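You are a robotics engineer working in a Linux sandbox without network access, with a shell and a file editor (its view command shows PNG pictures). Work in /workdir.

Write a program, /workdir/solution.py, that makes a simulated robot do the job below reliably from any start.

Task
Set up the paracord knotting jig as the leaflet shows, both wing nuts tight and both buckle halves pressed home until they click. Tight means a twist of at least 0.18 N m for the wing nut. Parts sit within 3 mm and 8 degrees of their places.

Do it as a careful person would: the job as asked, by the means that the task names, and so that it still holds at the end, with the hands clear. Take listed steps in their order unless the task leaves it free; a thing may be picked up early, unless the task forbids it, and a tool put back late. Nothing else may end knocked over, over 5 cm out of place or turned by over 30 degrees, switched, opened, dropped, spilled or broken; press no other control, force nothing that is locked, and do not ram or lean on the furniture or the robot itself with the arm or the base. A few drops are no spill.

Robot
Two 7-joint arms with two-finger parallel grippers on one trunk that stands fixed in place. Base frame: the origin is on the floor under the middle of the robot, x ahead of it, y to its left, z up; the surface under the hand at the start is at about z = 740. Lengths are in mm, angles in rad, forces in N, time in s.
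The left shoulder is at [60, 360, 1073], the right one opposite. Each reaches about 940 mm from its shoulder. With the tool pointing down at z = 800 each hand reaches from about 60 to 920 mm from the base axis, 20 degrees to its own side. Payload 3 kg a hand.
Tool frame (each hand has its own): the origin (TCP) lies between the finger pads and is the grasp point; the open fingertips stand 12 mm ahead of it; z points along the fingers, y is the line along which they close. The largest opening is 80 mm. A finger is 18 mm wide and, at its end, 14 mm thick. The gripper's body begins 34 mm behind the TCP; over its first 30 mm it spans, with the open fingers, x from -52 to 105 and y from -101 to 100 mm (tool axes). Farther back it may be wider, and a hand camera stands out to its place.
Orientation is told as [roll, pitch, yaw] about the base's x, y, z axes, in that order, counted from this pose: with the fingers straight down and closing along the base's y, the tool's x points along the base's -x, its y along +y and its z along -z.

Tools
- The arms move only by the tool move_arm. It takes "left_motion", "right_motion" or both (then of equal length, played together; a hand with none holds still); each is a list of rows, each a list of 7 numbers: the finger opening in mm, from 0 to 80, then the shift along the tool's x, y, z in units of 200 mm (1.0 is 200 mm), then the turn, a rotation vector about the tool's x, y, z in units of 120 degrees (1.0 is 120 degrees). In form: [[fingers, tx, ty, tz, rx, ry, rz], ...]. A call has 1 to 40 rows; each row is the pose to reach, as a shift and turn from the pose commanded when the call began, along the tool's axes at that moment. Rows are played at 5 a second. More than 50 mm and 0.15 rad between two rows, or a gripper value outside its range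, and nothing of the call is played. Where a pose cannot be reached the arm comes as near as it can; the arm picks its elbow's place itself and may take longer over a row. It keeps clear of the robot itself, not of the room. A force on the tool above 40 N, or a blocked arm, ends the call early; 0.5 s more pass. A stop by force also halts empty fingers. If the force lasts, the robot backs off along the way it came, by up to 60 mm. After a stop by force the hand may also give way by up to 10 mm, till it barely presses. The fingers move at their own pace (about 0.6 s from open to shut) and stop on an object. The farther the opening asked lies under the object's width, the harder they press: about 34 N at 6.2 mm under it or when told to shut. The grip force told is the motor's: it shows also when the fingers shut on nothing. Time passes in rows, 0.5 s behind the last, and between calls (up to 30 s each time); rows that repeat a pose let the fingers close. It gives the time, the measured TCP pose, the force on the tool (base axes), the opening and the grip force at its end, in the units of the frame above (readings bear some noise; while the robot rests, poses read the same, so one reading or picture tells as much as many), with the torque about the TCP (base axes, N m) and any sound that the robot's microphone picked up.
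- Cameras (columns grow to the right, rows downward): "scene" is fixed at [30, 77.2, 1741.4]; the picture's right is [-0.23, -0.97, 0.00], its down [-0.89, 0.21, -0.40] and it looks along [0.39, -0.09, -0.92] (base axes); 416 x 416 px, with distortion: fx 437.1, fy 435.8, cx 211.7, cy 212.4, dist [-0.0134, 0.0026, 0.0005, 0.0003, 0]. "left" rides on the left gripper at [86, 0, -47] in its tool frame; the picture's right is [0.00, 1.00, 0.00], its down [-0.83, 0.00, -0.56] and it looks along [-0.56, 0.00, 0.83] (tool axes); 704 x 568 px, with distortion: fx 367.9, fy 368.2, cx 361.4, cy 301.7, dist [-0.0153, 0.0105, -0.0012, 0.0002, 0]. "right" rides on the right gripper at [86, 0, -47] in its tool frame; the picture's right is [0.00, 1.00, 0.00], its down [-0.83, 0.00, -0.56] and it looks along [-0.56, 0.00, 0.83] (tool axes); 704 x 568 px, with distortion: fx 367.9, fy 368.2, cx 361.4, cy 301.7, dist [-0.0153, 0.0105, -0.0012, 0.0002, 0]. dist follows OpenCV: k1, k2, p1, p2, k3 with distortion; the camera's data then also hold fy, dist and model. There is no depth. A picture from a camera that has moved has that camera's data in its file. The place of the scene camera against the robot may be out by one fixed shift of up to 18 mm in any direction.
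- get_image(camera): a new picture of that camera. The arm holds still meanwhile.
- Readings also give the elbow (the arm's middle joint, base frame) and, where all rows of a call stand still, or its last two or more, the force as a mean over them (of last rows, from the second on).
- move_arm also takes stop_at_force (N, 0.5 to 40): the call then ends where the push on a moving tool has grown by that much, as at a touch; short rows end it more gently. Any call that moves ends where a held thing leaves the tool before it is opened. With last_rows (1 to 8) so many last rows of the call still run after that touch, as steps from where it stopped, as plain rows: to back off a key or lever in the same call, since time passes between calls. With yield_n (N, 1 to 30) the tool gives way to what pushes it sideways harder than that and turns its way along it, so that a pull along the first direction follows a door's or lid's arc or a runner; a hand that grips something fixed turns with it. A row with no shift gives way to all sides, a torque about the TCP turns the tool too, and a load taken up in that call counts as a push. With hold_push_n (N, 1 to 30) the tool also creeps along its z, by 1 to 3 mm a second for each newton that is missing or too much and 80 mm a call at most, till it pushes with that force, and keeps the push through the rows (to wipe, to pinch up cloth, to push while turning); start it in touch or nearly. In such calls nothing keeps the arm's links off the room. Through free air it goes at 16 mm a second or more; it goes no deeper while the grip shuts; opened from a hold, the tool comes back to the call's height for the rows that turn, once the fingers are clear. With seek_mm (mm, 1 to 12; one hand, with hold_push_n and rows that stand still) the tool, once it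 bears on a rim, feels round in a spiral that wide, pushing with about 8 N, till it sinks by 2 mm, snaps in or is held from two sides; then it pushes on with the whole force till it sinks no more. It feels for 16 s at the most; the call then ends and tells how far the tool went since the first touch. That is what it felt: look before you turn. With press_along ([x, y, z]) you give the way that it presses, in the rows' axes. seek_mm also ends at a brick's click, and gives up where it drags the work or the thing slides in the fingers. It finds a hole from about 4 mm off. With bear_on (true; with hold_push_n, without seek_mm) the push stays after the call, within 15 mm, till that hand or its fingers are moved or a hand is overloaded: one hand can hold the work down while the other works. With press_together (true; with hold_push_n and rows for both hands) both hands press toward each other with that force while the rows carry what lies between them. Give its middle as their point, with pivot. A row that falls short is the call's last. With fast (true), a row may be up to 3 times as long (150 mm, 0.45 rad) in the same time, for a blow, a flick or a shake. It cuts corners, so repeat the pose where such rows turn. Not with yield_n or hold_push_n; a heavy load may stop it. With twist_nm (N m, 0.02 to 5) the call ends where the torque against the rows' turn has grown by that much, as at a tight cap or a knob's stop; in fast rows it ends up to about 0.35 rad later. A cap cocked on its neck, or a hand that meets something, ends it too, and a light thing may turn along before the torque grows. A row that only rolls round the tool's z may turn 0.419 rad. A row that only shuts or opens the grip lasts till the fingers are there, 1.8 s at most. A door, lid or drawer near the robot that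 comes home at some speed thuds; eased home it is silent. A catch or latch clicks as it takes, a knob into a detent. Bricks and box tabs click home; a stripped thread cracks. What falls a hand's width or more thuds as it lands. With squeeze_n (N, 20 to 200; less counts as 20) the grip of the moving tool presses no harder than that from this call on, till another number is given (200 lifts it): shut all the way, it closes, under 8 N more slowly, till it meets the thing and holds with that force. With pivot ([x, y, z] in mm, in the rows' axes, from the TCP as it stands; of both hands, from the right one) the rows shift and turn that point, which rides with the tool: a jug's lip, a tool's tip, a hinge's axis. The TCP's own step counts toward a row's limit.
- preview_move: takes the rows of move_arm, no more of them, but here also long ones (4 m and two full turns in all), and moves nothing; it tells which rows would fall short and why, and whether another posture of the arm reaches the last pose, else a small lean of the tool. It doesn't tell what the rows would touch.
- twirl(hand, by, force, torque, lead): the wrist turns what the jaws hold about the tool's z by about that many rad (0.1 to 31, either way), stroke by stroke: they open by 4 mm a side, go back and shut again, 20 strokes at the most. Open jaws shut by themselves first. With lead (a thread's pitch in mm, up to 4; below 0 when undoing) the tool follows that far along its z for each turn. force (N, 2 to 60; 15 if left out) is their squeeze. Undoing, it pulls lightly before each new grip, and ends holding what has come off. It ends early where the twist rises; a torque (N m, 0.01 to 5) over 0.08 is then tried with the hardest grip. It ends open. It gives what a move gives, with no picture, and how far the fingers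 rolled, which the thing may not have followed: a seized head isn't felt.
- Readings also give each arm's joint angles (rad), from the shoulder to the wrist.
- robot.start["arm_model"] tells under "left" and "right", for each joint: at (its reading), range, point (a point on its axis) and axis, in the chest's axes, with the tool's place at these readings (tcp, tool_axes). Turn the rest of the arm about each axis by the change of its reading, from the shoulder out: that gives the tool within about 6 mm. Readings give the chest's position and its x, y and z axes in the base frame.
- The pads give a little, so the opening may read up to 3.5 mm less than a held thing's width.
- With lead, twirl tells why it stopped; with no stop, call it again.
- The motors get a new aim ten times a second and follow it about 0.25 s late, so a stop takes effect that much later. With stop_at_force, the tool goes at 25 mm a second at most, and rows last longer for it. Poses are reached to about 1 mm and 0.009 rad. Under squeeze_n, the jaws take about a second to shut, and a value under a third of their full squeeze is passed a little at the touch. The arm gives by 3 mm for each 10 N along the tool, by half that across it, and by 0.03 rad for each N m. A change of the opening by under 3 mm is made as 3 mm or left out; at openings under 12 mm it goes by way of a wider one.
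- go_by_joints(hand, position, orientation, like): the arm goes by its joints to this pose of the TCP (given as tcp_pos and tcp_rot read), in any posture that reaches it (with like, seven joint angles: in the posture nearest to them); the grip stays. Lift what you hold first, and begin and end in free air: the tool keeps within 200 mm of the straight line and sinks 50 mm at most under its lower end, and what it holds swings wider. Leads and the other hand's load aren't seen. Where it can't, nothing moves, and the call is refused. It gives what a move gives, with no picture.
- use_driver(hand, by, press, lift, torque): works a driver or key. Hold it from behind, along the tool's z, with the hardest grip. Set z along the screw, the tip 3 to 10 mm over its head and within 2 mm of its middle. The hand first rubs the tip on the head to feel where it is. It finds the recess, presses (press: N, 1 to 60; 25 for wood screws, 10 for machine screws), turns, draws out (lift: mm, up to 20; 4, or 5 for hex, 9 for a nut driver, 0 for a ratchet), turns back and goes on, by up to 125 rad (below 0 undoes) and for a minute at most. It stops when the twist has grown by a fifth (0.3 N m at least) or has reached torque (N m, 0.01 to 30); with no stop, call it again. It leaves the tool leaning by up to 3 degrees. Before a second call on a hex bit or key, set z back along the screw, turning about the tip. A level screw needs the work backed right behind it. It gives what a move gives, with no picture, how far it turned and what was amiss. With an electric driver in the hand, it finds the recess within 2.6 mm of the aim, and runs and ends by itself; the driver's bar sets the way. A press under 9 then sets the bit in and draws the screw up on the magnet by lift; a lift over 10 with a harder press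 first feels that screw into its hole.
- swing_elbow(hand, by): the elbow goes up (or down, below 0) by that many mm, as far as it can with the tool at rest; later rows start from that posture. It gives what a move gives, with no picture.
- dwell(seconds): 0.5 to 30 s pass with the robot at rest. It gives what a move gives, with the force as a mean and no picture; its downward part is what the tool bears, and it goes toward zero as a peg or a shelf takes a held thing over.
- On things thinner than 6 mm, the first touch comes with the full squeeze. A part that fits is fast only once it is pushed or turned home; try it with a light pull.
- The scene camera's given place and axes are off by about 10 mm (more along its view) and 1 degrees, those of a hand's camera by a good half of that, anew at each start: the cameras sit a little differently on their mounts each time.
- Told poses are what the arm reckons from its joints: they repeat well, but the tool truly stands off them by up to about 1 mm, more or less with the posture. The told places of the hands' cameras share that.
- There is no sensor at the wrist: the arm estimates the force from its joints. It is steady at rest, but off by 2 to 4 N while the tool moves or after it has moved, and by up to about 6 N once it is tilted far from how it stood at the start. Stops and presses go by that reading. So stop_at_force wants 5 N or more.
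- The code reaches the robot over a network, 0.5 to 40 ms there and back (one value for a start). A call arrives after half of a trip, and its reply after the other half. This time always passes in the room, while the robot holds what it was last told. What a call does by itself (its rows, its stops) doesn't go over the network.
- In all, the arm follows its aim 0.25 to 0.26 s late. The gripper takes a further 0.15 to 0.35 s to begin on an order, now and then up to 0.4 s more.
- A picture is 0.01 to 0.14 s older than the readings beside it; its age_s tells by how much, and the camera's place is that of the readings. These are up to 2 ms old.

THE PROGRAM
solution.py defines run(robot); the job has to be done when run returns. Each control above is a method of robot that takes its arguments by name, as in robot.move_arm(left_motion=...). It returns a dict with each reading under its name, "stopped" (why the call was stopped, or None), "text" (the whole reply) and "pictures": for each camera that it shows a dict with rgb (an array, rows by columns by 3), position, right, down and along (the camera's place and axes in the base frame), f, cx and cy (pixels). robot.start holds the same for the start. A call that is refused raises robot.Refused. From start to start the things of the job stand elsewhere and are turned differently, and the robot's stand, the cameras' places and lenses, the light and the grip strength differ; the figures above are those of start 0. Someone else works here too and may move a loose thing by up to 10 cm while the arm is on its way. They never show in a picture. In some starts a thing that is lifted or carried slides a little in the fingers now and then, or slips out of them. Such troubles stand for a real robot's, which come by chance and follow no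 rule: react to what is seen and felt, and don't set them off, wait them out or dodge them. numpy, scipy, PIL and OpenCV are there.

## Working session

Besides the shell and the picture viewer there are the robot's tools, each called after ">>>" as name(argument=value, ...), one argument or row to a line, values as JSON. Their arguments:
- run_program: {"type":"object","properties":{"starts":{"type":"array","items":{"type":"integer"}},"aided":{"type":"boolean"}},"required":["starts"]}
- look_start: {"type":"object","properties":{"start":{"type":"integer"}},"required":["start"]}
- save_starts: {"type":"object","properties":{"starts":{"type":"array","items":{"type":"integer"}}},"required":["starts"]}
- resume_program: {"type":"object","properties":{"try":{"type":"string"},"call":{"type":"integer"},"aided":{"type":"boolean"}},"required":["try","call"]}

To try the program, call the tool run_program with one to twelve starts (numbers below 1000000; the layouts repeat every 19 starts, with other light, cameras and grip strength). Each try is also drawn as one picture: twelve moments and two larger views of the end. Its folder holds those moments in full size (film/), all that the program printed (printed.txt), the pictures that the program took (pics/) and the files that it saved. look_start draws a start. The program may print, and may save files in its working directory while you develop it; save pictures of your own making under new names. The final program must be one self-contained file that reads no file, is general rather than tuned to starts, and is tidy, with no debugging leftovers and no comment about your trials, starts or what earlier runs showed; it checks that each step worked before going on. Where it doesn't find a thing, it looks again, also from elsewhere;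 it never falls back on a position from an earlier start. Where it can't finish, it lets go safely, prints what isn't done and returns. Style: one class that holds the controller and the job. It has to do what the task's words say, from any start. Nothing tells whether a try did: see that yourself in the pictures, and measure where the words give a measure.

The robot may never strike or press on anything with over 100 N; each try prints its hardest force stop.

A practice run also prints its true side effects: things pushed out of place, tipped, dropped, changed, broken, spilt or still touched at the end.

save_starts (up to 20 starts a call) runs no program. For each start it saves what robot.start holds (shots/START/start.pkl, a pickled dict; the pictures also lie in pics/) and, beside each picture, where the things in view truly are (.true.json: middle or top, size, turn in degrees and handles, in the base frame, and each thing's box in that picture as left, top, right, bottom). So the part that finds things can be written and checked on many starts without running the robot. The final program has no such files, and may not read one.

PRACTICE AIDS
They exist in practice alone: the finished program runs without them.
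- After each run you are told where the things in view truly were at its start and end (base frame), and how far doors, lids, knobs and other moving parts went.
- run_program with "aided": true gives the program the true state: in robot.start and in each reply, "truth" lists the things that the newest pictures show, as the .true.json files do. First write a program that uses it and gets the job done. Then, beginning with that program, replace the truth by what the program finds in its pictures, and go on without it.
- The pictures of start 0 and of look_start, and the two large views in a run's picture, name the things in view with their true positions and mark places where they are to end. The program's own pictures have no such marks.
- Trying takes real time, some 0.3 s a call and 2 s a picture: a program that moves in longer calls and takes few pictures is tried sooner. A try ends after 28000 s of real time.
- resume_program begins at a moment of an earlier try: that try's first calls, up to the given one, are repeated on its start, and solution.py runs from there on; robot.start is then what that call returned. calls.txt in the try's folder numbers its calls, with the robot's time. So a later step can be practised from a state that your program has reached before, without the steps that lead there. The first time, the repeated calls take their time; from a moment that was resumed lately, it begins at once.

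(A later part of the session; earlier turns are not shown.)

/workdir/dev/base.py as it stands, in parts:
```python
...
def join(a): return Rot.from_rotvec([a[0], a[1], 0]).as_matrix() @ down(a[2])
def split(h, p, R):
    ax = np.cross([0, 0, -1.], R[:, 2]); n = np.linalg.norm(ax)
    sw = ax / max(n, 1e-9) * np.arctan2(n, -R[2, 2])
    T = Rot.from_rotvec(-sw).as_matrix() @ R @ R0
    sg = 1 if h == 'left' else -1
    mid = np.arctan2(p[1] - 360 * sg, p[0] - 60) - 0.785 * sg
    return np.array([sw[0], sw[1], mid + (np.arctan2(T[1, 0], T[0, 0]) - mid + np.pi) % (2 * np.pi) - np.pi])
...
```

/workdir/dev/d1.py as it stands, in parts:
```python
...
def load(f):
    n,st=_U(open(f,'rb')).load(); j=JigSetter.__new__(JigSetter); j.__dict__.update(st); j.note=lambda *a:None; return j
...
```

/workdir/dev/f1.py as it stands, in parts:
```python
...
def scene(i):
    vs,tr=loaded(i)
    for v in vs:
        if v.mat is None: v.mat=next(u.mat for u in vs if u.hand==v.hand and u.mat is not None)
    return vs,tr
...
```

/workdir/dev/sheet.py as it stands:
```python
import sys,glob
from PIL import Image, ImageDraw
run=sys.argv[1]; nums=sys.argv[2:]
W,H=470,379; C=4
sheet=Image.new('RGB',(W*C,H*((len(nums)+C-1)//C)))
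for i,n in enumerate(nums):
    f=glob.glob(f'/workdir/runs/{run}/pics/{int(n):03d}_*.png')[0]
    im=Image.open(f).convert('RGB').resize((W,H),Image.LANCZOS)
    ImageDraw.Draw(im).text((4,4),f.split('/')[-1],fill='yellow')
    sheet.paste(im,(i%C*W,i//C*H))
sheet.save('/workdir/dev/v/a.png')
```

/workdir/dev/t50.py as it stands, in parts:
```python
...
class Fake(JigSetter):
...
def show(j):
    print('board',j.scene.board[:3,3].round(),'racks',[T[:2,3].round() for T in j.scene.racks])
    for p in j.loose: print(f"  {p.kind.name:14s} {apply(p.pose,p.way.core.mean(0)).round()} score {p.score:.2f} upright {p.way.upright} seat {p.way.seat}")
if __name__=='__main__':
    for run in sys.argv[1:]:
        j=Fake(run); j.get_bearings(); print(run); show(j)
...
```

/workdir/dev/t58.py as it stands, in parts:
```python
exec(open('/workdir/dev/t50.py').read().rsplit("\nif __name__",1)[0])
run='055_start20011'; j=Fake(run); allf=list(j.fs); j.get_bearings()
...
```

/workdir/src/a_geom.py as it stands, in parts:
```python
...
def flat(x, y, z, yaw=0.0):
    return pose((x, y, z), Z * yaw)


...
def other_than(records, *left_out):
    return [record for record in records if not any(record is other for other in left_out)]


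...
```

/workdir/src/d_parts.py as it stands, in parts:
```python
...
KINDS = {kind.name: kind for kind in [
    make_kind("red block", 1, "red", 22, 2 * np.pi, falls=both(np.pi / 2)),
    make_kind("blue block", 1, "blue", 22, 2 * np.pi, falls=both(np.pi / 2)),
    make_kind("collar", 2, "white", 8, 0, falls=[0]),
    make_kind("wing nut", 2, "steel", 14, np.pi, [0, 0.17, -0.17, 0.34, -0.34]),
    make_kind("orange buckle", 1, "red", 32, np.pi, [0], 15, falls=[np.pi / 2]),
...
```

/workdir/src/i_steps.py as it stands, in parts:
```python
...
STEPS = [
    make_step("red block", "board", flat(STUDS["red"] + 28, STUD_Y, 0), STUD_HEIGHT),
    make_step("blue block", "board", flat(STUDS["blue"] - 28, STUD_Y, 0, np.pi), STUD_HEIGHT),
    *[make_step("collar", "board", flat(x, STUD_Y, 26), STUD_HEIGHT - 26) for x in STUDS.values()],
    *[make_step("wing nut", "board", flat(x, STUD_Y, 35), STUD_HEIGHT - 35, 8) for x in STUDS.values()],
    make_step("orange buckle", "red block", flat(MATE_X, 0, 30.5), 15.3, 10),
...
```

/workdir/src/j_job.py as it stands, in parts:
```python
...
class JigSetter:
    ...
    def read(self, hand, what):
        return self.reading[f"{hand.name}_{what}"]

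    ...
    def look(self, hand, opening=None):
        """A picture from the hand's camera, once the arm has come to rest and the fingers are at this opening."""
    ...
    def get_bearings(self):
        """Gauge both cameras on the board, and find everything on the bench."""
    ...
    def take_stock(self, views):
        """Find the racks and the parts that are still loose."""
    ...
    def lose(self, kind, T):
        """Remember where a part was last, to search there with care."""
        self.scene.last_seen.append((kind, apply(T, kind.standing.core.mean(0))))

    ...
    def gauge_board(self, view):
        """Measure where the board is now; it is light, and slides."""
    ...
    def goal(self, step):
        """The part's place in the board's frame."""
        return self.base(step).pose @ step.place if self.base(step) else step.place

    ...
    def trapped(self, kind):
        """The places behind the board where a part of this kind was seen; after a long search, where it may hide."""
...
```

>>> run_program(
  starts=[40001,40002,40003,40004,40005,40006,40007,40008,40009,40010,40011,40012],
)

```text
start 40001: the program ran to its end; ended at 1514 s after 828 calls; force stops 0; side effects: none; picture: runs/060_start40001/film.png
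truly, at the start (base frame, mm): jig board middle [710.0, 25.0, 772.0], turned -90.0 degrees; red end block middle [521.0, 215.0, 763.0], turned 176.0 degrees; nylon collar middle [844.0, 294.0, 744.0], turned 140.0 degrees; blue end block middle [565.0, -151.0, 764.0], turned -124.0 degrees; nylon collar middle [479.0, 4.0, 744.0], turned 88.0 degrees; rod block middle [542.0, -16.0, 758.0], turned -101.0 degrees; knotting rod middle [710.0, 349.0, 792.0], turned -90.0 degrees; cord peg middle [579.0, 50.0, 760.0], turned -61.0 degrees; knotting rod middle [710.0, 301.0, 792.0], turned -90.0 degrees; cord peg middle [535.0, 421.0, 760.0], turned -18.0 degrees; knotting rod middle [660.0, 349.0, 792.0], turned -90.0 degrees; cord peg middle [487.0, 126.0, 760.0], turned -140.0 degrees; knotting rod middle [660.0, 301.0, 792.0], turned -90.0 degrees; cord peg middle [579.0, 415.0, 760.0], turned -171.0 degrees; core ball middle [498.0, -235.0, 754.0], turned -138.0 degrees; rod spacer middle [591.0, 120.0, 745.0], turned -45.0 degrees
truly, at the end (base frame, mm): jig board middle [710.0, 25.0, 772.0], turned -90.0 degrees; red end block middle [688.0, 171.0, 783.0], turned -90.0 degrees; nylon collar middle [688.0, -49.0, 790.0], turned -160.0 degrees; blue end block middle [688.0, -20.0, 784.0], turned 90.0 degrees; nylon collar middle [687.0, 199.0, 790.0], turned 75.0 degrees; rod block middle [711.0, -125.0, 764.0], turned -90.0 degrees; knotting rod middle [725.0, -139.0, 809.0], turned -75.0 degrees; cord peg middle [748.0, 19.0, 766.0], turned -60.0 degrees; knotting rod middle [696.0, -111.0, 809.0], turned -104.0 degrees; cord peg middle [747.0, 130.0, 766.0], turned -17.0 degrees; knotting rod middle [725.0, -110.0, 809.0], turned -74.0 degrees; cord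 peg middle [748.0, 75.0, 766.0], turned -140.0 degrees; knotting rod middle [697.0, -139.0, 809.0], turned 56.0 degrees; cord peg middle [748.0, 184.0, 766.0], turned -96.0 degrees; core ball middle [711.0, -125.0, 795.0], turned -64.0 degrees; rod spacer middle [711.0, -125.0, 849.0], turned -90.0 degrees
Trouble: the left hand did not get there: stopped in row 4 (left hand): the held thing left the tool; the commanded pose is now the measured one
The jig is set up.

start 40002: the program ran to its end; ended at 1410 s after 805 calls; force stops 0; side effects: none; picture: runs/060_start40002/film.png
truly, at the start (base frame, mm): jig board middle [510.0, 25.0, 772.0], turned -90.0 degrees; red end block middle [276.0, 108.0, 763.0], turned -89.0 degrees; nylon collar middle [298.0, 247.0, 744.0], turned 65.0 degrees; blue end block middle [282.0, -154.0, 764.0], turned 87.0 degrees; nylon collar middle [422.0, -358.0, 744.0], turned 22.0 degrees; rod block middle [364.0, 161.0, 758.0], turned 9.0 degrees; knotting rod middle [510.0, 349.0, 792.0], turned -90.0 degrees; cord peg middle [379.0, 232.0, 760.0], turned 153.0 degrees; knotting rod middle [510.0, 301.0, 792.0], turned -90.0 degrees; cord peg middle [304.0, 379.0, 760.0], turned 41.0 degrees; knotting rod middle [460.0, 349.0, 792.0], turned -90.0 degrees; cord peg middle [422.0, 226.0, 760.0], turned 36.0 degrees; knotting rod middle [460.0, 301.0, 792.0], turned -90.0 degrees; cord peg middle [645.0, 362.0, 760.0], turned 53.0 degrees; core ball middle [390.0, -130.0, 754.0], turned 86.0 degrees; rod spacer middle [310.0, -10.0, 745.0], turned 7.0 degrees
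truly, at the end (base frame, mm): jig board middle [509.0, 27.0, 772.0], turned -91.0 degrees; red end block middle [489.0, 174.0, 783.0], turned -91.0 degrees; nylon collar middle [487.0, -46.0, 790.0], turned 34.0 degrees; blue end block middle [487.0, -18.0, 784.0], turned 89.0 degrees; nylon collar middle [489.0, 202.0, 790.0], turned -8.0 degrees; rod block middle [508.0, -124.0, 764.0], turned -91.0 degrees; knotting rod middle [493.0, -109.0, 809.0], turned 179.0 degrees; cord peg middle [548.0, 76.0, 766.0], turned 152.0 degrees; knotting rod middle [493.0, -139.0, 809.0], turned -61.0 degrees; cord peg middle [549.0, 186.0, 766.0], turned 40.0 degrees; knotting rod middle [522.0, -110.0, 809.0], turned 134.0 degrees; cord peg middle [548.0, 131.0, 766.0], turned -145.0 degrees; knotting rod middle [522.0, -138.0, 809.0], turned -46.0 degrees; cord peg middle [547.0, 21.0, 766.0], turned 53.0 degrees; core ball middle [508.0, -124.0, 795.0], turned 146.0 degrees; rod spacer middle [508.0, -124.0, 849.0], turned 0.0 degrees
The jig is set up.

start 40003: the program ran to its end; ended at 1799 s after 1040 calls; force stops 0; side effects: none; picture: runs/060_start40003/film.png
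truly, at the start (base frame, mm): jig board middle [510.0, 125.0, 772.0], turned -90.0 degrees; red end block middle [319.0, 73.0, 763.0], turned -101.0 degrees; nylon collar middle [362.0, 260.0, 744.0], turned 153.0 degrees; blue end block middle [305.0, -46.0, 764.0], turned 110.0 degrees; nylon collar middle [310.0, -264.0, 744.0], turned 126.0 degrees; rod block middle [378.0, 178.0, 758.0], turned -79.0 degrees; knotting rod middle [510.0, 449.0, 792.0], turned -90.0 degrees; cord peg middle [354.0, 348.0, 760.0], turned -6.0 degrees; knotting rod middle [510.0, 401.0, 792.0], turned -90.0 degrees; cord peg middle [484.0, 504.0, 760.0], turned -39.0 degrees; knotting rod middle [460.0, 449.0, 792.0], turned -90.0 degrees; cord peg middle [421.0, 334.0, 760.0], turned 145.0 degrees; knotting rod middle [460.0, 401.0, 792.0], turned -90.0 degrees; cord peg middle [410.0, 275.0, 760.0], turned -147.0 degrees; core ball middle [487.0, -108.0, 754.0], turned -173.0 degrees; rod spacer middle [402.0, 76.0, 745.0], turned 127.0 degrees
truly, at the end (base frame, mm): jig board middle [507.0, 125.0, 772.0], turned -90.0 degrees; red end block middle [485.0, 272.0, 783.0], turned -90.0 degrees; nylon collar middle [485.0, 52.0, 790.0], turned 107.0 degrees; blue end block middle [484.0, 80.0, 784.0], turned 90.0 degrees; nylon collar middle [486.0, 300.0, 790.0], turned 0.0 degrees; rod block middle [505.0, -25.0, 764.0], turned -180.0 degrees; knotting rod middle [491.0, -39.0, 809.0], turned -160.0 degrees; cord peg middle [545.0, 230.0, 766.0], turned 54.0 degrees; knotting rod middle [491.0, -11.0, 809.0], turned -180.0 degrees; cord peg middle [545.0, 120.0, 766.0], turned 56.0 degrees; knotting rod middle [520.0, -40.0, 809.0], turned -28.0 degrees; cord peg middle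 [546.0, 285.0, 766.0], turned 144.0 degrees; knotting rod middle [520.0, -10.0, 809.0], turned 164.0 degrees; cord peg middle [545.0, 175.0, 766.0], turned -132.0 degrees; core ball middle [505.0, -25.0, 795.0], turned 114.0 degrees; rod spacer middle [505.0, -24.0, 849.0], turned 90.0 degrees
Trouble: the left hand did not get there: stopped in row 11 (left hand): the held thing left the tool; the commanded pose is now the measured one
Trouble: the right hand did not get there: stopped in row 9 (right hand): the held thing left the tool; the commanded pose is now the measured one
Trouble: the rod does not sit in the left hand
Trouble: the left hand did not get there: stopped in row 6 (left hand): the held thing left the tool; the commanded pose is now the measured one
The jig is set up.

start 40004: the program ran to its end; ended at 1927 s after 1034 calls; force stops 0; side effects: none; picture: runs/060_start40004/film.png
truly, at the start (base frame, mm): jig board middle [510.0, 25.0, 772.0], turned -90.0 degrees; red end block middle [400.0, 194.0, 763.0], turned 81.0 degrees; nylon collar middle [314.0, 257.0, 744.0], turned -122.0 degrees; blue end block middle [305.0, -121.0, 764.0], turned -108.0 degrees; nylon collar middle [607.0, -265.0, 744.0], turned -83.0 degrees; rod block middle [356.0, 86.0, 758.0], turned -79.0 degrees; knotting rod middle [542.0, 351.0, 792.0], turned -86.0 degrees; cord peg middle [311.0, 329.0, 760.0], turned 54.0 degrees; knotting rod middle [545.0, 303.0, 792.0], turned -86.0 degrees; cord peg middle [288.0, 191.0, 760.0], turned -101.0 degrees; knotting rod middle [492.0, 347.0, 792.0], turned -86.0 degrees; cord peg middle [603.0, 324.0, 747.0], turned -82.0 degrees; knotting rod middle [495.0, 299.0, 792.0], turned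 -86.0 degrees; cord peg middle [575.0, 418.0, 760.0], turned 86.0 degrees; core ball middle [272.0, -292.0, 754.0], turned -116.0 degrees; rod spacer middle [313.0, 6.0, 745.0], turned 21.0 degrees
truly, at the end (base frame, mm): jig board middle [508.0, 24.0, 772.0], turned -90.0 degrees; red end block middle [486.0, 171.0, 783.0], turned -90.0 degrees; nylon collar middle [486.0, -50.0, 790.0], turned -167.0 degrees; blue end block middle [486.0, -21.0, 784.0], turned 90.0 degrees; nylon collar middle [485.0, 199.0, 790.0], turned -71.0 degrees; rod block middle [509.0, -126.0, 764.0], turned -180.0 degrees; knotting rod middle [494.0, -140.0, 809.0], turned 169.0 degrees; cord peg middle [311.0, 329.0, 760.0], turned 54.0 degrees; knotting rod middle [568.0, -49.0, 745.0], turned -180.0 degrees; cord peg middle [288.0, 191.0, 760.0], turned -101.0 degrees; knotting rod middle [523.0, -140.0, 809.0], turned 94.0 degrees; knotting rod middle [494.0, -112.0, 809.0], turned -117.0 degrees; cord peg middle [575.0, 418.0, 760.0], turned 86.0 degrees; core ball middle [509.0, -126.0, 795.0], turned -116.0 degrees; rod spacer middle [313.0, 6.0, 745.0], turned 21.0 degrees; lacing fid middle [530.0, -222.0, 784.0], turned -90.0 degrees
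Trouble: the right hand did not get there: stopped in row 15 (right hand): the held thing left the tool; the commanded pose is now the measured one
Trouble: the left hand did not get there: stopped in row 13 (left hand): the held thing left the tool; the commanded pose is now the measured one
Trouble: the rod cannot be reached
Trouble: the rod cannot be reached
Trouble: the rod cannot be reached
Trouble: the rod cannot be reached
Trouble: the rod cannot be reached
Trouble: the rod cannot be reached
Trouble: the rod cannot be reached
Trouble: the rod cannot be reached
Not done: rod
Not done: spacer
Not done: peg
Not done: fid
The job is not finished.

start 40005: the program ran to its end; ended at 1430 s after 817 calls; force stops 0; side effects: none; picture: runs/060_start40005/film.png
truly, at the start (base frame, mm): jig board middle [610.0, 25.0, 772.0], turned -90.0 degrees; red end block middle [446.0, 240.0, 763.0], turned -95.0 degrees; nylon collar middle [412.0, 4.0, 744.0], turned -63.0 degrees; blue end block middle [420.0, -118.0, 764.0], turned -91.0 degrees; nylon collar middle [445.0, -201.0, 744.0], turned 127.0 degrees; rod block middle [462.0, 70.0, 758.0], turned 2.0 degrees; knotting rod middle [617.0, 382.0, 792.0], turned -96.0 degrees; cord peg middle [503.0, 138.0, 760.0], turned 49.0 degrees; knotting rod middle [612.0, 335.0, 792.0], turned -96.0 degrees; cord peg middle [438.0, 148.0, 760.0], turned 25.0 degrees; knotting rod middle [567.0, 387.0, 792.0], turned -96.0 degrees; cord peg middle [503.0, 277.0, 760.0], turned 75.0 degrees; knotting rod middle [563.0, 339.0, 792.0], turned -96.0 degrees; cord peg middle [631.0, 271.0, 760.0], turned -67.0 degrees; core ball middle [599.0, -388.0, 754.0], turned -65.0 degrees; rod spacer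 middle [496.0, -3.0, 745.0], turned -83.0 degrees
truly, at the end (base frame, mm): jig board middle [607.0, 23.0, 772.0], turned -90.0 degrees; red end block middle [584.0, 170.0, 783.0], turned -90.0 degrees; nylon collar middle [584.0, 198.0, 790.0], turned 57.0 degrees; blue end block middle [585.0, -22.0, 784.0], turned 90.0 degrees; nylon collar middle [585.0, -50.0, 790.0], turned -180.0 degrees; rod block middle [607.0, -128.0, 764.0], turned 0.0 degrees; knotting rod middle [622.0, -142.0, 809.0], turned 174.0 degrees; cord peg middle [644.0, 183.0, 766.0], turned 51.0 degrees; knotting rod middle [622.0, -113.0, 809.0], turned -66.0 degrees; cord peg middle [645.0, 18.0, 766.0], turned 25.0 degrees; knotting rod middle [593.0, -113.0, 809.0], turned -50.0 degrees; cord peg middle [644.0, 128.0, 766.0], turned 75.0 degrees; knotting rod middle [593.0, -142.0, 809.0], turned 129.0 degrees; cord peg middle [645.0, 73.0, 766.0], turned 38.0 degrees; core ball middle [607.0, -128.0, 795.0], turned -79.0 degrees; rod spacer middle [607.0, -127.0, 849.0], turned -90.0 degrees
The jig is set up.

start 40006: the program ran to its end; ended at 1467 s after 831 calls; force stops 0; side effects: none; picture: runs/060_start40006/film.png
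truly, at the start (base frame, mm): jig board middle [560.0, -25.0, 772.0], turned -90.0 degrees; red end block middle [385.0, 133.0, 763.0], turned -102.0 degrees; nylon collar middle [457.0, 52.0, 744.0], turned -113.0 degrees; blue end block middle [379.0, -162.0, 764.0], turned 70.0 degrees; nylon collar middle [669.0, -297.0, 744.0], turned 51.0 degrees; rod block middle [430.0, -47.0, 758.0], turned 169.0 degrees; knotting rod middle [567.0, 310.0, 792.0], turned -94.0 degrees; cord peg middle [318.0, 198.0, 760.0], turned -130.0 degrees; knotting rod middle [564.0, 262.0, 792.0], turned -94.0 degrees; cord peg middle [714.0, 351.0, 760.0], turned -173.0 degrees; knotting rod middle [518.0, 314.0, 792.0], turned -94.0 degrees; cord peg middle [352.0, 216.0, 760.0], turned 0.0 degrees; knotting rod middle [514.0, 266.0, 792.0], turned -94.0 degrees; cord peg middle [639.0, 347.0, 760.0], turned -15.0 degrees; core ball middle [509.0, -262.0, 754.0], turned 5.0 degrees; rod spacer middle [345.0, 18.0, 745.0], turned -86.0 degrees
truly, at the end (base frame, mm): jig board middle [561.0, -27.0, 772.0], turned -90.0 degrees; red end block middle [539.0, 120.0, 783.0], turned -89.0 degrees; nylon collar middle [538.0, 148.0, 790.0], turned -158.0 degrees; blue end block middle [540.0, -72.0, 784.0], turned 90.0 degrees; nylon collar middle [540.0, -100.0, 790.0], turned -28.0 degrees; rod block middle [563.0, -176.0, 764.0], turned -90.0 degrees; knotting rod middle [578.0, -190.0, 809.0], turned 174.0 degrees; cord peg middle [598.0, 133.0, 766.0], turned -129.0 degrees; knotting rod middle [578.0, -162.0, 809.0], turned -65.0 degrees; cord peg middle [599.0, -32.0, 766.0], turned -173.0 degrees; knotting rod middle [549.0, -191.0, 809.0], turned 130.0 degrees; cord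 peg middle [598.0, 79.0, 766.0], turned 1.0 degrees; knotting rod middle [548.0, -162.0, 809.0], turned -49.0 degrees; cord peg middle [599.0, 24.0, 766.0], turned -14.0 degrees; core ball middle [563.0, -176.0, 795.0], turned -11.0 degrees; rod spacer middle [564.0, -176.0, 849.0], turned -89.0 degrees
The jig is set up.

start 40007: the program ran to its end; ended at 1498 s after 845 calls; force stops 0; side effects: none; picture: runs/060_start40007/film.png
truly, at the start (base frame, mm): jig board middle [610.0, -75.0, 772.0], turned -90.0 degrees; red end block middle [465.0, 112.0, 763.0], turned 103.0 degrees; nylon collar middle [693.0, 199.0, 744.0], turned -153.0 degrees; blue end block middle [424.0, -171.0, 764.0], turned -103.0 degrees; nylon collar middle [398.0, -281.0, 744.0], turned 111.0 degrees; rod block middle [490.0, -16.0, 758.0], turned 170.0 degrees; knotting rod middle [622.0, 273.0, 792.0], turned -93.0 degrees; cord peg middle [389.0, 39.0, 760.0], turned -99.0 degrees; knotting rod middle [619.0, 225.0, 792.0], turned -93.0 degrees; cord peg middle [460.0, 336.0, 760.0], turned 158.0 degrees; knotting rod middle [572.0, 276.0, 792.0], turned -93.0 degrees; cord peg middle [522.0, 278.0, 765.0], turned -127.0 degrees; knotting rod middle [569.0, 228.0, 792.0], turned -93.0 degrees; cord peg middle [405.0, 184.0, 760.0], turned 60.0 degrees; core ball middle [498.0, -288.0, 754.0], turned -177.0 degrees; rod spacer middle [401.0, -56.0, 745.0], turned 121.0 degrees
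truly, at the end (base frame, mm): jig board middle [609.0, -77.0, 772.0], turned -89.0 degrees; red end block middle [586.0, 70.0, 783.0], turned -90.0 degrees; nylon collar middle [588.0, -149.0, 790.0], turned -92.0 degrees; blue end block middle [587.0, -121.0, 784.0], turned 91.0 degrees; nylon collar middle [585.0, 98.0, 790.0], turned 157.0 degrees; rod block middle [610.0, -226.0, 764.0], turned -90.0 degrees; knotting rod middle [596.0, -212.0, 809.0], turned -111.0 degrees; cord peg middle [647.0, -82.0, 766.0], turned -113.0 degrees; knotting rod middle [624.0, -241.0, 809.0], turned -62.0 degrees; cord peg middle [645.0, 84.0, 766.0], turned -111.0 degrees; knotting rod middle [595.0, -241.0, 809.0], turned -97.0 degrees; cord peg middle [646.0, -27.0, 766.0], turned -127.0 degrees; knotting rod middle [625.0, -212.0, 809.0], turned -137.0 degrees; cord peg middle [646.0, 29.0, 766.0], turned 60.0 degrees; core ball middle [610.0, -226.0, 795.0], turned -178.0 degrees; rod spacer middle [611.0, -226.0, 849.0], turned 90.0 degrees
The jig is set up.

start 40008: the program ran to its end; ended at 1610 s after 920 calls; force stops 0; side effects: none; picture: runs/060_start40008/film.png
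truly, at the start (base frame, mm): jig board middle [510.0, -25.0, 772.0], turned -90.0 degrees; red end block middle [333.0, 110.0, 763.0], turned -111.0 degrees; nylon collar middle [636.0, 296.0, 744.0], turned 112.0 degrees; blue end block middle [310.0, -176.0, 764.0], turned -104.0 degrees; nylon collar middle [399.0, 39.0, 744.0], turned 154.0 degrees; rod block middle [313.0, 4.0, 758.0], turned -104.0 degrees; knotting rod middle [510.0, 299.0, 792.0], turned -90.0 degrees; cord peg middle [315.0, 184.0, 760.0], turned -1.0 degrees; knotting rod middle [510.0, 251.0, 792.0], turned -90.0 degrees; cord peg middle [269.0, 257.0, 760.0], turned 83.0 degrees; knotting rod middle [460.0, 299.0, 792.0], turned -90.0 degrees; cord peg middle [407.0, 89.0, 760.0], turned -38.0 degrees; knotting rod middle [460.0, 251.0, 792.0], turned -90.0 degrees; cord peg middle [672.0, 222.0, 760.0], turned -77.0 degrees; core ball middle [269.0, -326.0, 754.0], turned 108.0 degrees; rod spacer middle [386.0, -191.0, 745.0], turned -3.0 degrees
truly, at the end (base frame, mm): jig board middle [510.0, -25.0, 772.0], turned -89.0 degrees; red end block middle [486.0, 121.0, 783.0], turned -89.0 degrees; nylon collar middle [486.0, 150.0, 790.0], turned 98.0 degrees; blue end block middle [489.0, -71.0, 784.0], turned 91.0 degrees; nylon collar middle [489.0, -99.0, 790.0], turned 80.0 degrees; rod block middle [513.0, -176.0, 764.0], turned -179.0 degrees; knotting rod middle [498.0, -162.0, 809.0], turned -180.0 degrees; cord peg middle [548.0, 25.0, 766.0], turned -60.0 degrees; knotting rod middle [499.0, -191.0, 809.0], turned -59.0 degrees; cord peg middle [547.0, 80.0, 766.0], turned 84.0 degrees; knotting rod middle [528.0, -161.0, 809.0], turned 135.0 degrees; cord peg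 middle [548.0, -30.0, 766.0], turned -36.0 degrees; knotting rod middle [528.0, -190.0, 809.0], turned -45.0 degrees; cord peg middle [546.0, 135.0, 766.0], turned 13.0 degrees; core ball middle [513.0, -176.0, 795.0], turned 77.0 degrees; rod spacer middle [514.0, -176.0, 849.0], turned 1.0 degrees
Trouble: the right hand missed the wing nut
The jig is set up.

start 40009: the program ran to its end; ended at 1314 s after 770 calls; force stops 0; side effects: none; picture: runs/060_start40009/film.png
truly, at the start (base frame, mm): jig board middle [547.0, -5.0, 772.0], turned 88.0 degrees; red end block middle [373.0, 202.0, 763.0], turned -96.0 degrees; nylon collar middle [433.0, 199.0, 744.0], turned 7.0 degrees; blue end block middle [346.0, -100.0, 764.0], turned -91.0 degrees; nylon collar middle [632.0, -241.0, 744.0], turned -73.0 degrees; rod block middle [421.0, 75.0, 758.0], turned -102.0 degrees; knotting rod middle [560.0, 349.0, 792.0], turned -90.0 degrees; cord peg middle [553.0, 232.0, 760.0], turned -176.0 degrees; knotting rod middle [560.0, 301.0, 792.0], turned -90.0 degrees; cord peg middle [741.0, 274.0, 760.0], turned 128.0 degrees; knotting rod middle [510.0, 349.0, 792.0], turned -90.0 degrees; cord peg middle [412.0, 406.0, 760.0], turned -150.0 degrees; knotting rod middle [510.0, 301.0, 792.0], turned -90.0 degrees; cord peg middle [693.0, 290.0, 760.0], turned -5.0 degrees; core ball middle [451.0, -86.0, 754.0], turned 159.0 degrees; rod spacer middle [380.0, -11.0, 745.0], turned -78.0 degrees
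truly, at the end (base frame, mm): jig board middle [547.0, -3.0, 772.0], turned 89.0 degrees; red end block middle [565.0, -151.0, 783.0], turned 89.0 degrees; nylon collar middle [571.0, 69.0, 790.0], turned 81.0 degrees; blue end block middle [570.0, 41.0, 784.0], turned -91.0 degrees; nylon collar middle [565.0, -179.0, 790.0], turned -44.0 degrees; rod block middle [551.0, 146.0, 764.0], turned -91.0 degrees; knotting rod middle [537.0, 161.0, 809.0], turned 179.0 degrees; cord peg middle [506.0, -107.0, 766.0], turned -87.0 degrees; knotting rod middle [537.0, 132.0, 809.0], turned -46.0 degrees; cord peg middle [505.0, -162.0, 766.0], turned -168.0 degrees; knotting rod middle [566.0, 161.0, 809.0], turned -46.0 degrees; cord peg middle [508.0, -53.0, 766.0], turned -150.0 degrees; knotting rod middle [565.0, 131.0, 809.0], turned -46.0 degrees; cord peg middle [509.0, 3.0, 766.0], turned 37.0 degrees; core ball middle [551.0, 146.0, 795.0], turned 113.0 degrees; rod spacer middle [552.0, 147.0, 849.0], turned -1.0 degrees
The jig is set up.

start 40010: the program ran to its end; ended at 1478 s after 848 calls; force stops 0; side effects: none; picture: runs/060_start40010/film.png
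truly, at the start (base frame, mm): jig board middle [496.0, 89.0, 772.0], turned 93.0 degrees; red end block middle [313.0, 169.0, 763.0], turned 64.0 degrees; nylon collar middle [574.0, 509.0, 744.0], turned -80.0 degrees; blue end block middle [338.0, -9.0, 764.0], turned -84.0 degrees; nylon collar middle [339.0, 90.0, 744.0], turned -146.0 degrees; rod block middle [376.0, 266.0, 758.0], turned -101.0 degrees; knotting rod middle [540.0, 449.0, 792.0], turned -90.0 degrees; cord peg middle [335.0, 425.0, 760.0], turned 106.0 degrees; knotting rod middle [540.0, 401.0, 792.0], turned -90.0 degrees; cord peg middle [296.0, 485.0, 760.0], turned 131.0 degrees; knotting rod middle [490.0, 448.0, 792.0], turned -90.0 degrees; cord peg middle [724.0, 413.0, 760.0], turned 81.0 degrees; knotting rod middle [490.0, 400.0, 792.0], turned -90.0 degrees; cord peg middle [374.0, 329.0, 760.0], turned 161.0 degrees; core ball middle [442.0, -218.0, 774.0], turned 17.0 degrees; rod spacer middle [304.0, 347.0, 745.0], turned 157.0 degrees
truly, at the end (base frame, mm): jig board middle [495.0, 85.0, 772.0], turned 94.0 degrees; red end block middle [526.0, -60.0, 783.0], turned 94.0 degrees; nylon collar middle [513.0, 160.0, 790.0], turned 28.0 degrees; blue end block middle [514.0, 132.0, 784.0], turned -87.0 degrees; nylon collar middle [528.0, -88.0, 790.0], turned -143.0 degrees; rod block middle [486.0, 235.0, 764.0], turned -86.0 degrees; knotting rod middle [471.0, 248.0, 809.0], turned -176.0 degrees; cord peg middle [461.0, 33.0, 766.0], turned 16.0 degrees; knotting rod middle [473.0, 219.0, 809.0], turned -41.0 degrees; cord peg middle [464.0, -22.0, 766.0], turned -75.0 degrees; knotting rod middle [502.0, 221.0, 809.0], turned -41.0 degrees; cord peg middle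 [467.0, -77.0, 766.0], turned 41.0 degrees; knotting rod middle [500.0, 250.0, 809.0], turned -41.0 degrees; cord peg middle [457.0, 88.0, 766.0], turned 165.0 degrees; core ball middle [486.0, 235.0, 795.0], turned -25.0 degrees; rod spacer middle [486.0, 235.0, 849.0], turned -176.0 degrees
Trouble: the right hand did not get there: stopped in row 13 (right hand): the held thing left the tool; the commanded pose is now the measured one
The jig is set up.

start 40011: the program ran to its end; ended at 1446 s after 823 calls; force stops 0; side effects: none; picture: runs/060_start40011/film.png
truly, at the start (base frame, mm): jig board middle [710.0, 25.0, 772.0], turned -90.0 degrees; red end block middle [511.0, 131.0, 763.0], turned 119.0 degrees; nylon collar middle [595.0, -63.0, 744.0], turned -174.0 degrees; blue end block middle [519.0, -91.0, 764.0], turned 104.0 degrees; nylon collar middle [485.0, -223.0, 744.0], turned -72.0 degrees; rod block middle [597.0, 186.0, 758.0], turned -83.0 degrees; knotting rod middle [704.0, 323.0, 792.0], turned -91.0 degrees; cord peg middle [522.0, 30.0, 760.0], turned -81.0 degrees; knotting rod middle [703.0, 275.0, 792.0], turned -91.0 degrees; cord peg middle [824.0, 280.0, 760.0], turned -93.0 degrees; knotting rod middle [654.0, 324.0, 792.0], turned -91.0 degrees; cord peg middle [665.0, 385.0, 760.0], turned 55.0 degrees; knotting rod middle [653.0, 276.0, 792.0], turned -91.0 degrees; cord peg middle [510.0, 383.0, 760.0], turned -59.0 degrees; core ball middle [615.0, -249.0, 774.0], turned 96.0 degrees; rod spacer middle [578.0, 22.0, 745.0], turned -103.0 degrees
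truly, at the end (base frame, mm): jig board middle [710.0, 25.0, 772.0], turned -90.0 degrees; red end block middle [687.0, 172.0, 783.0], turned -90.0 degrees; nylon collar middle [687.0, 200.0, 790.0], turned 127.0 degrees; blue end block middle [689.0, -21.0, 784.0], turned 90.0 degrees; nylon collar middle [689.0, -48.0, 790.0], turned -86.0 degrees; rod block middle [712.0, -125.0, 764.0], turned 0.0 degrees; knotting rod middle [726.0, -139.0, 809.0], turned -62.0 degrees; cord peg middle [748.0, 20.0, 766.0], turned -81.0 degrees; knotting rod middle [697.0, -111.0, 809.0], turned -107.0 degrees; cord peg middle [746.0, 185.0, 766.0], turned -78.0 degrees; knotting rod middle [726.0, -111.0, 809.0], turned -76.0 degrees; cord peg middle [748.0, 75.0, 766.0], turned 146.0 degrees; knotting rod middle [697.0, -139.0, 809.0], turned -137.0 degrees; cord peg middle [747.0, 130.0, 766.0], turned -29.0 degrees; core ball middle [712.0, -125.0, 795.0], turned 170.0 degrees; rod spacer middle [711.0, -125.0, 849.0], turned -90.0 degrees
The jig is set up.

start 40012: the program ran to its end; ended at 1579 s after 891 calls; force stops 0; side effects: none; picture: runs/060_start40012/film.png
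truly, at the start (base frame, mm): jig board middle [510.0, 25.0, 772.0], turned -90.0 degrees; red end block middle [383.0, 174.0, 763.0], turned 15.0 degrees; nylon collar middle [306.0, 291.0, 744.0], turned 49.0 degrees; blue end block middle [311.0, -212.0, 764.0], turned 74.0 degrees; nylon collar middle [425.0, 88.0, 744.0], turned -20.0 degrees; rod block middle [364.0, 58.0, 758.0], turned -92.0 degrees; knotting rod middle [536.0, 324.0, 792.0], turned -97.0 degrees; cord peg middle [608.0, 344.0, 760.0], turned 58.0 degrees; knotting rod middle [530.0, 277.0, 792.0], turned -97.0 degrees; cord peg middle [333.0, 404.0, 760.0], turned -11.0 degrees; knotting rod middle [486.0, 331.0, 792.0], turned -97.0 degrees; cord peg middle [286.0, 364.0, 760.0], turned -138.0 degrees; knotting rod middle [481.0, 283.0, 792.0], turned -97.0 degrees; cord peg middle [484.0, 399.0, 760.0], turned 14.0 degrees; core ball middle [393.0, -9.0, 754.0], turned -179.0 degrees; rod spacer middle [322.0, -58.0, 745.0], turned -4.0 degrees
truly, at the end (base frame, mm): jig board middle [507.0, 24.0, 772.0], turned -90.0 degrees; red end block middle [485.0, 171.0, 783.0], turned -90.0 degrees; nylon collar middle [485.0, -49.0, 790.0], turned -87.0 degrees; blue end block middle [485.0, -21.0, 784.0], turned 90.0 degrees; nylon collar middle [485.0, 199.0, 790.0], turned 25.0 degrees; rod block middle [506.0, -126.0, 764.0], turned 180.0 degrees; knotting rod middle [492.0, -112.0, 809.0], turned 173.0 degrees; cord peg middle [545.0, 19.0, 766.0], turned 73.0 degrees; knotting rod middle [492.0, -141.0, 809.0], turned -83.0 degrees; cord peg middle [546.0, 129.0, 766.0], turned -12.0 degrees; knotting rod middle [521.0, -112.0, 809.0], turned 127.0 degrees; cord peg middle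 [546.0, 184.0, 766.0], turned -139.0 degrees; knotting rod middle [521.0, -141.0, 809.0], turned -52.0 degrees; cord peg middle [545.0, 74.0, 766.0], turned 89.0 degrees; core ball middle [506.0, -126.0, 795.0], turned -103.0 degrees; rod spacer middle [506.0, -127.0, 849.0], turned 0.0 degrees
Trouble: the right hand missed the wing nut
The jig is set up.
```

```bash
cd /workdir; python - <<'EOF'
import glob,json
fs=sorted(glob.glob('runs/060_start40004/pics/*.json'),key=lambda f:int(f.split('/')[-1].split('_')[0]))
out=[]
for f in fs[-85:]:
    d=json.load(open(f)); out.append(f"{f.split('/')[-1][:-5]}:{[round(v) for v in d['position']]}")
print(' '.join(out).replace(', ',','))
EOF
tail -3 runs/060_start40004/calls.txt
```

```text
593_left:[411,91,905] 609_right:[399,11,904] 618_right:[399,11,918] 625_left:[274,70,884] 636_left:[510,-40,862] 646_left:[510,-40,877] 650_left:[211,-230,875] 661_left:[448,-65,872] 668_left:[449,-65,897] 672_left:[486,362,938] 691_left:[285,99,1048] 695_left:[286,358,1047] 699_left:[476,388,1047] 703_left:[436,119,1047] 710_right:[283,-52,1047] 714_right:[282,-312,1047] 718_right:[473,-342,1047] 722_right:[433,-72,1047] 730_left:[457,350,937] 739_left:[516,-58,929] 746_left:[518,-57,936] 750_left:[454,373,937] 759_left:[494,-26,929] 766_left:[495,-26,939] 771_left:[408,347,939] 781_left:[608,-140,931] 789_left:[610,-139,939] 799_left:[285,99,1047] 803_left:[284,358,1047] 807_left:[475,389,1048] 811_left:[434,119,1047] 819_right:[283,-51,1048] 823_right:[283,-311,1048] 827_right:[474,-341,1048] 831_right:[433,-72,1048] 841_left:[334,49,1047] 845_left:[335,309,1048] 849_left:[525,338,1048] 853_left:[484,68,1047] 861_right:[332,-2,1047] 865_right:[333,-261,1048] 869_right:[523,-291,1048] 873_right:[483,-22,1048] 883_left:[252,134,1048] 887_left:[249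,394,1047] 891_left:[440,425,1047] 895_left:[401,155,1047] 903_right:[247,-87,1048] 907_right:[248,-347,1048] 911_right:[438,-377,1047] 915_right:[398,-107,1048] 925_left:[321,63,1046] 929_left:[320,324,1047] 933_left:[510,355,1047] 937_left:[471,84,1047] 944_right:[318,-17,1048] 948_right:[318,-276,1048] 953_right:[507,-307,1049] 957_right:[468,-37,1049] 967_left:[284,99,1049] 971_left:[284,359,1048] 975_left:[475,389,1048] 979_left:[434,118,1050] 986_right:[282,-52,1048] 990_right:[283,-312,1048] 994_right:[473,-342,1048] 998_right:[432,-72,1048] 1009_left:[334,48,1046] 1013_left:[335,308,1046] 1017_left:[524,338,1046] 1021_left:[484,68,1046] 1028_right:[333,-1,1047] 1032_right:[333,-262,1048] 1036_right:[523,-292,1048] 1040_right:[483,-22,1048] 1044_right:[306,-288,890] 1049_right:[424,-236,918] 1059_left:[251,134,1047] 1063_left:[250,394,1048] 1067_left:[440,424,1048] 1071_left:[401,154,1048] 1078_right:[248,-87,1048] 1082_right:[248,-346,1048] 1086_right:[438,-377,1048] 1090_right:[398,-106,1048]
1032 1923.4 s preview_move
1033 1926.5 s move_arm
1034 1927.2 s go_by_joints
```

```bash
cd /workdir && python dev/sheet.py 060_start40004 789 811 831 853 873 937 957 1044 1049 1071 1090 1086; grep -n "" runs/060_start40004/calls.txt | sed -n '748,800p' | cut -d: -f2 | tr '\n' ';'
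```

```text
748 1361.3 s preview_move;749 1363.1 s move_arm;750 1364.0 s move_arm;751 1364.0 s get_image;752 1364.1 s preview_move;753 1366.5 s move_arm;754 1367.4 s move_arm;755 1367.4 s get_image;756 1368.3 s preview_move;757 1371.7 s move_arm;758 1372.4 s go_by_joints;759 1372.5 s preview_move;760 1375.8 s move_arm;761 1376.8 s move_arm;762 1376.8 s get_image;763 1376.9 s preview_move;764 1379.0 s move_arm;765 1379.9 s move_arm;766 1380.0 s get_image;767 1380.0 s preview_move;768 1381.8 s move_arm;769 1382.7 s move_arm;770 1382.7 s get_image;771 1382.8 s preview_move;772 1385.2 s move_arm;773 1386.1 s move_arm;774 1386.1 s get_image;775 1416.8 s move_arm;776 1417.5 s move_arm;777 1420.1 s move_arm;778 1420.2 s preview_move;779 1423.9 s move_arm;780 1424.6 s go_by_joints;781 1424.7 s preview_move;782 1428.3 s move_arm;783 1429.2 s move_arm;784 1429.2 s get_image;785 1429.3 s preview_move;786 1431.5 s move_arm;787 1432.4 s move_arm;788 1432.4 s get_image;789 1432.5 s preview_move;790 1434.2 s move_arm;791 1435.2 s move_arm;792 1435.2 s get_image;793 1435.3 s preview_move;794 1437.7 s move_arm;795 1438.6 s move_arm;796 1438.6 s get_image;797 1439.5 s preview_move;798 1443.2 s move_arm;799 1443.9 s go_by_joints;800 1444.0 s preview_move;
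```

View /workdir/dev/v/a.png

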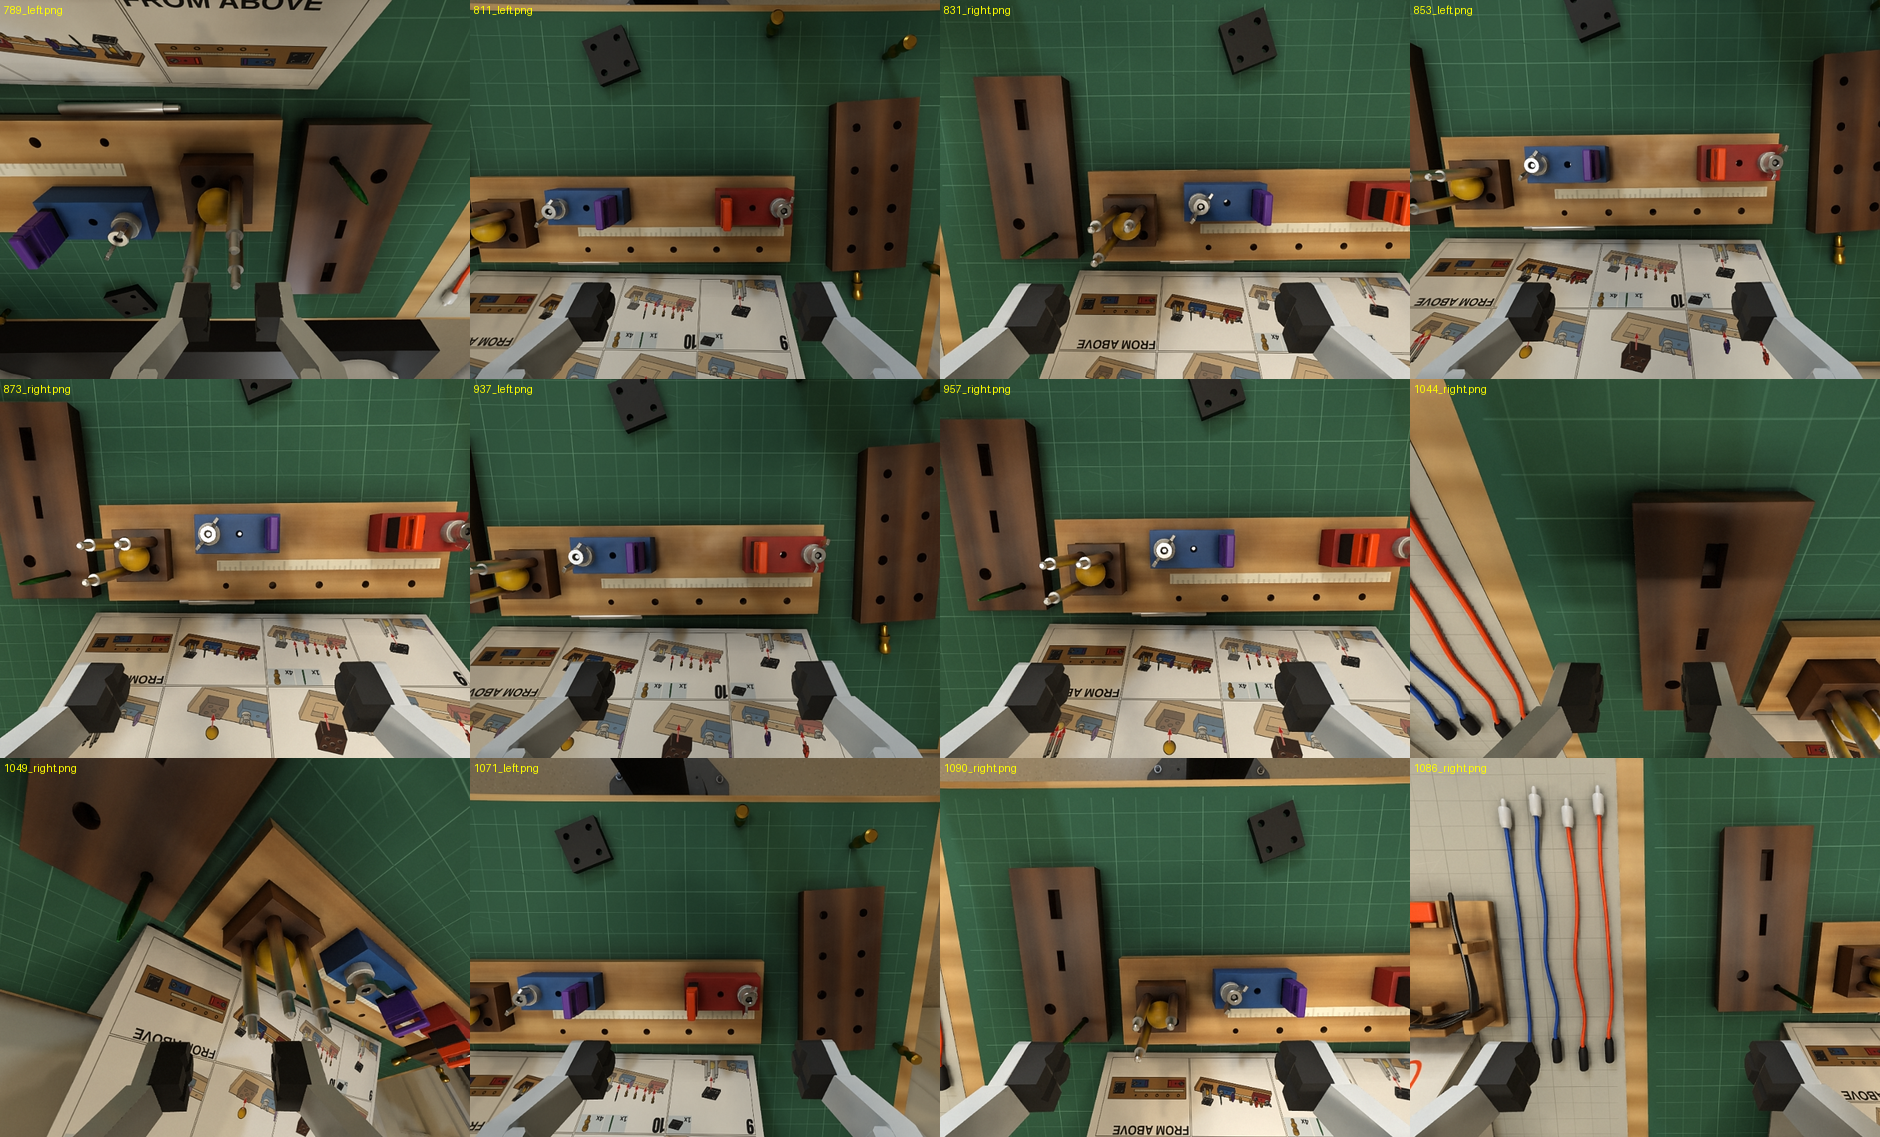

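```bash
cd /workdir && cat > dev/t59.py <<'EOF'
exec(open('/workdir/dev/t50.py').read().rsplit("\nif __name__",1)[0])
run='060_start40004'; j=Fake(run); allf=list(j.fs); j.get_bearings(); show(j); print('leaflet',j.scene.leaflet[:3,3])
for st in STEPS[:13]:
    j.fitted.append(Record(kind=st.kind,pose=j.goal(st),step=st,done=True)); j.loose=other_than(j.loose,next(p for p in j.loose if p.kind is st.kind))
j.loose=[p for p in j.loose if p.kind.name!='rod']
j.lose(KINDS['rod'],flat(560,0,880))
i=[k for k,f in enumerate(allf) if f.split('/')[-1].startswith('799_')][0]; j.fs=allf[i:i+8]; j.failures=1
vs=[j.look(h) for h in j.hands for _ in range(4)]; j.gauge_board(vs[-1]); j.take_stock(vs); show(j)
idx=lambda p:dict(kind=p.kind.name,pose=p.pose,way=[w is p.way for w in p.kind.rests+p.kind.toppled].index(True),score=p.score)
pickle.dump((dict(vars(j.scene),last_seen=[]),[idx(p) for p in j.loose],[(h.mount,h.mat) for h in j.hands]),open('/tmp/st40004.pkl','wb'))
print(j.trapped(KINDS['rod']))
EOF
grep -n "def trapped" -A52 src/j_job.py
```

```text
881:    def trapped(self, kind):
882-        """The places behind the board where a part of this kind was seen; after a long search, where it may hide."""
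883-        board, lost = self.scene.board, self.missing(kind) > 0
884-        places = [part.pose[:3, 3] for part in self.loose if part.kind is kind]
885-        places += [place for other, place in self.scene.last_seen if other is kind and lost]
886-        gap = board @ pose(Y * np.sign(board[0, 1]) * (BOARD_HALF[1] + 25))
887-        places = [place for place in places if inside(gap, (215, 28), place)]
888-        return places + [gap[:3, 3]] * (lost and self.failures > 3)
889-
890-    def widen_gap(self, place):
891-        """Hook the fingers behind the board, between its middle and this place, and draw it away from the leaflet."""
892-        board, back = self.scene.board, np.sign(self.scene.board[0, 1])
893-        along = np.clip(apply(inverse(board), place)[0] / 3, -60, 60)
894-        hooks = [board @ flat(along + x, back * (BOARD_HALF[1] + 9 + gap), -7, back * np.pi / 2)
895-                 for x in (0, 30, -30, 60, -60) for gap in (3, 6)]
896-        grips = [make_grip(tool_pose(Z * lowest_grip(lean), 0, lean), 50, lean) for lean in (0, 0.18, 0.35)]
897-        plan = min((self.hold(hand, grip, hooks, self.obstacles(), [10]) for hand in self.hands for grip in grips),
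898-                   key=lambda option: option.cost)
899-        if plan.cost == np.inf:
900-            raise RuntimeError("the fingers do not fit behind the board")
901-        hand = plan.hand
902-        self.park(self.other(hand))
903-        self.travel(hand, moved(plan.pose @ plan.grip.pose, Z * HOVER))
904-        self.gauge_board(self.look(hand, plan.opening))
905-        hook = self.scene.board @ inverse(board) @ plan.pose @ plan.grip.pose
906-        self.settle(hand, moved(hook, Z * 15))
907-        self.move(hand, hook, speed=15, stop_at_force=7)
908-        self.widened = True
909-        self.play(hand, self.rows(hand, [moved(hook, -X * 35)], 20), stop_at_force=20)
910-        self.move(hand, moved(hand.aim, X * 6), moved(hand.aim, X * 6 + Z * HOVER), speed=60)
911-        self.scene.board = moved(self.scene.board, -X * 28)
912-        self.gauge_board(self.look(hand))
913-
914-    def recover(self):
915-        """Empty the hands and look for all the loose parts again, each time from other places."""
916-        self.free_hands()
917-        places = [place for step in self.open_steps()[:1] for place in self.trapped(step.kind)]
918-        if places and self.failures > 1 and not self.widened:
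919-            with suppress(RuntimeError):
920-                self.widen_gap(places[0])
921-            self.free_hands()
922-        views = []
923-        for hand in self.hands:
924-            self.park(self.other(hand))
925-            views += self.survey_side(hand)
926-            self.gauge_board(views[-1])
927-        self.take_stock(views)
928-
929-    def withdraw(self):
930-        """Leave the hands empty and clear. Where that fails, a load is set down right under the hand."""
931-        try:
932-            self.free_hands()
933-        except Exception as trouble:
```

>>> save_starts(
  starts=[40001,40002,40003,40004,40005,40006,40007,40008,40009,40010,40011,40012],
)

```text
shots/40001: start.pkl, pics/000_scene.true.json, pics/000_right.true.json, pics/000_left.true.json
shots/40002: start.pkl, pics/000_scene.true.json, pics/000_right.true.json, pics/000_left.true.json
shots/40003: start.pkl, pics/000_scene.true.json, pics/000_right.true.json, pics/000_left.true.json
shots/40004: start.pkl, pics/000_scene.true.json, pics/000_right.true.json, pics/000_left.true.json
shots/40005: start.pkl, pics/000_scene.true.json, pics/000_right.true.json, pics/000_left.true.json
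shots/40006: start.pkl, pics/000_scene.true.json, pics/000_right.true.json, pics/000_left.true.json
shots/40007: start.pkl, pics/000_scene.true.json, pics/000_right.true.json, pics/000_left.true.json
shots/40008: start.pkl, pics/000_scene.true.json, pics/000_right.true.json, pics/000_left.true.json
shots/40009: start.pkl, pics/000_scene.true.json, pics/000_right.true.json, pics/000_left.true.json
shots/40010: start.pkl, pics/000_scene.true.json, pics/000_right.true.json, pics/000_left.true.json
shots/40011: start.pkl, pics/000_scene.true.json, pics/000_right.true.json, pics/000_left.true.json
shots/40012: start.pkl, pics/000_scene.true.json, pics/000_right.true.json, pics/000_left.true.json
```

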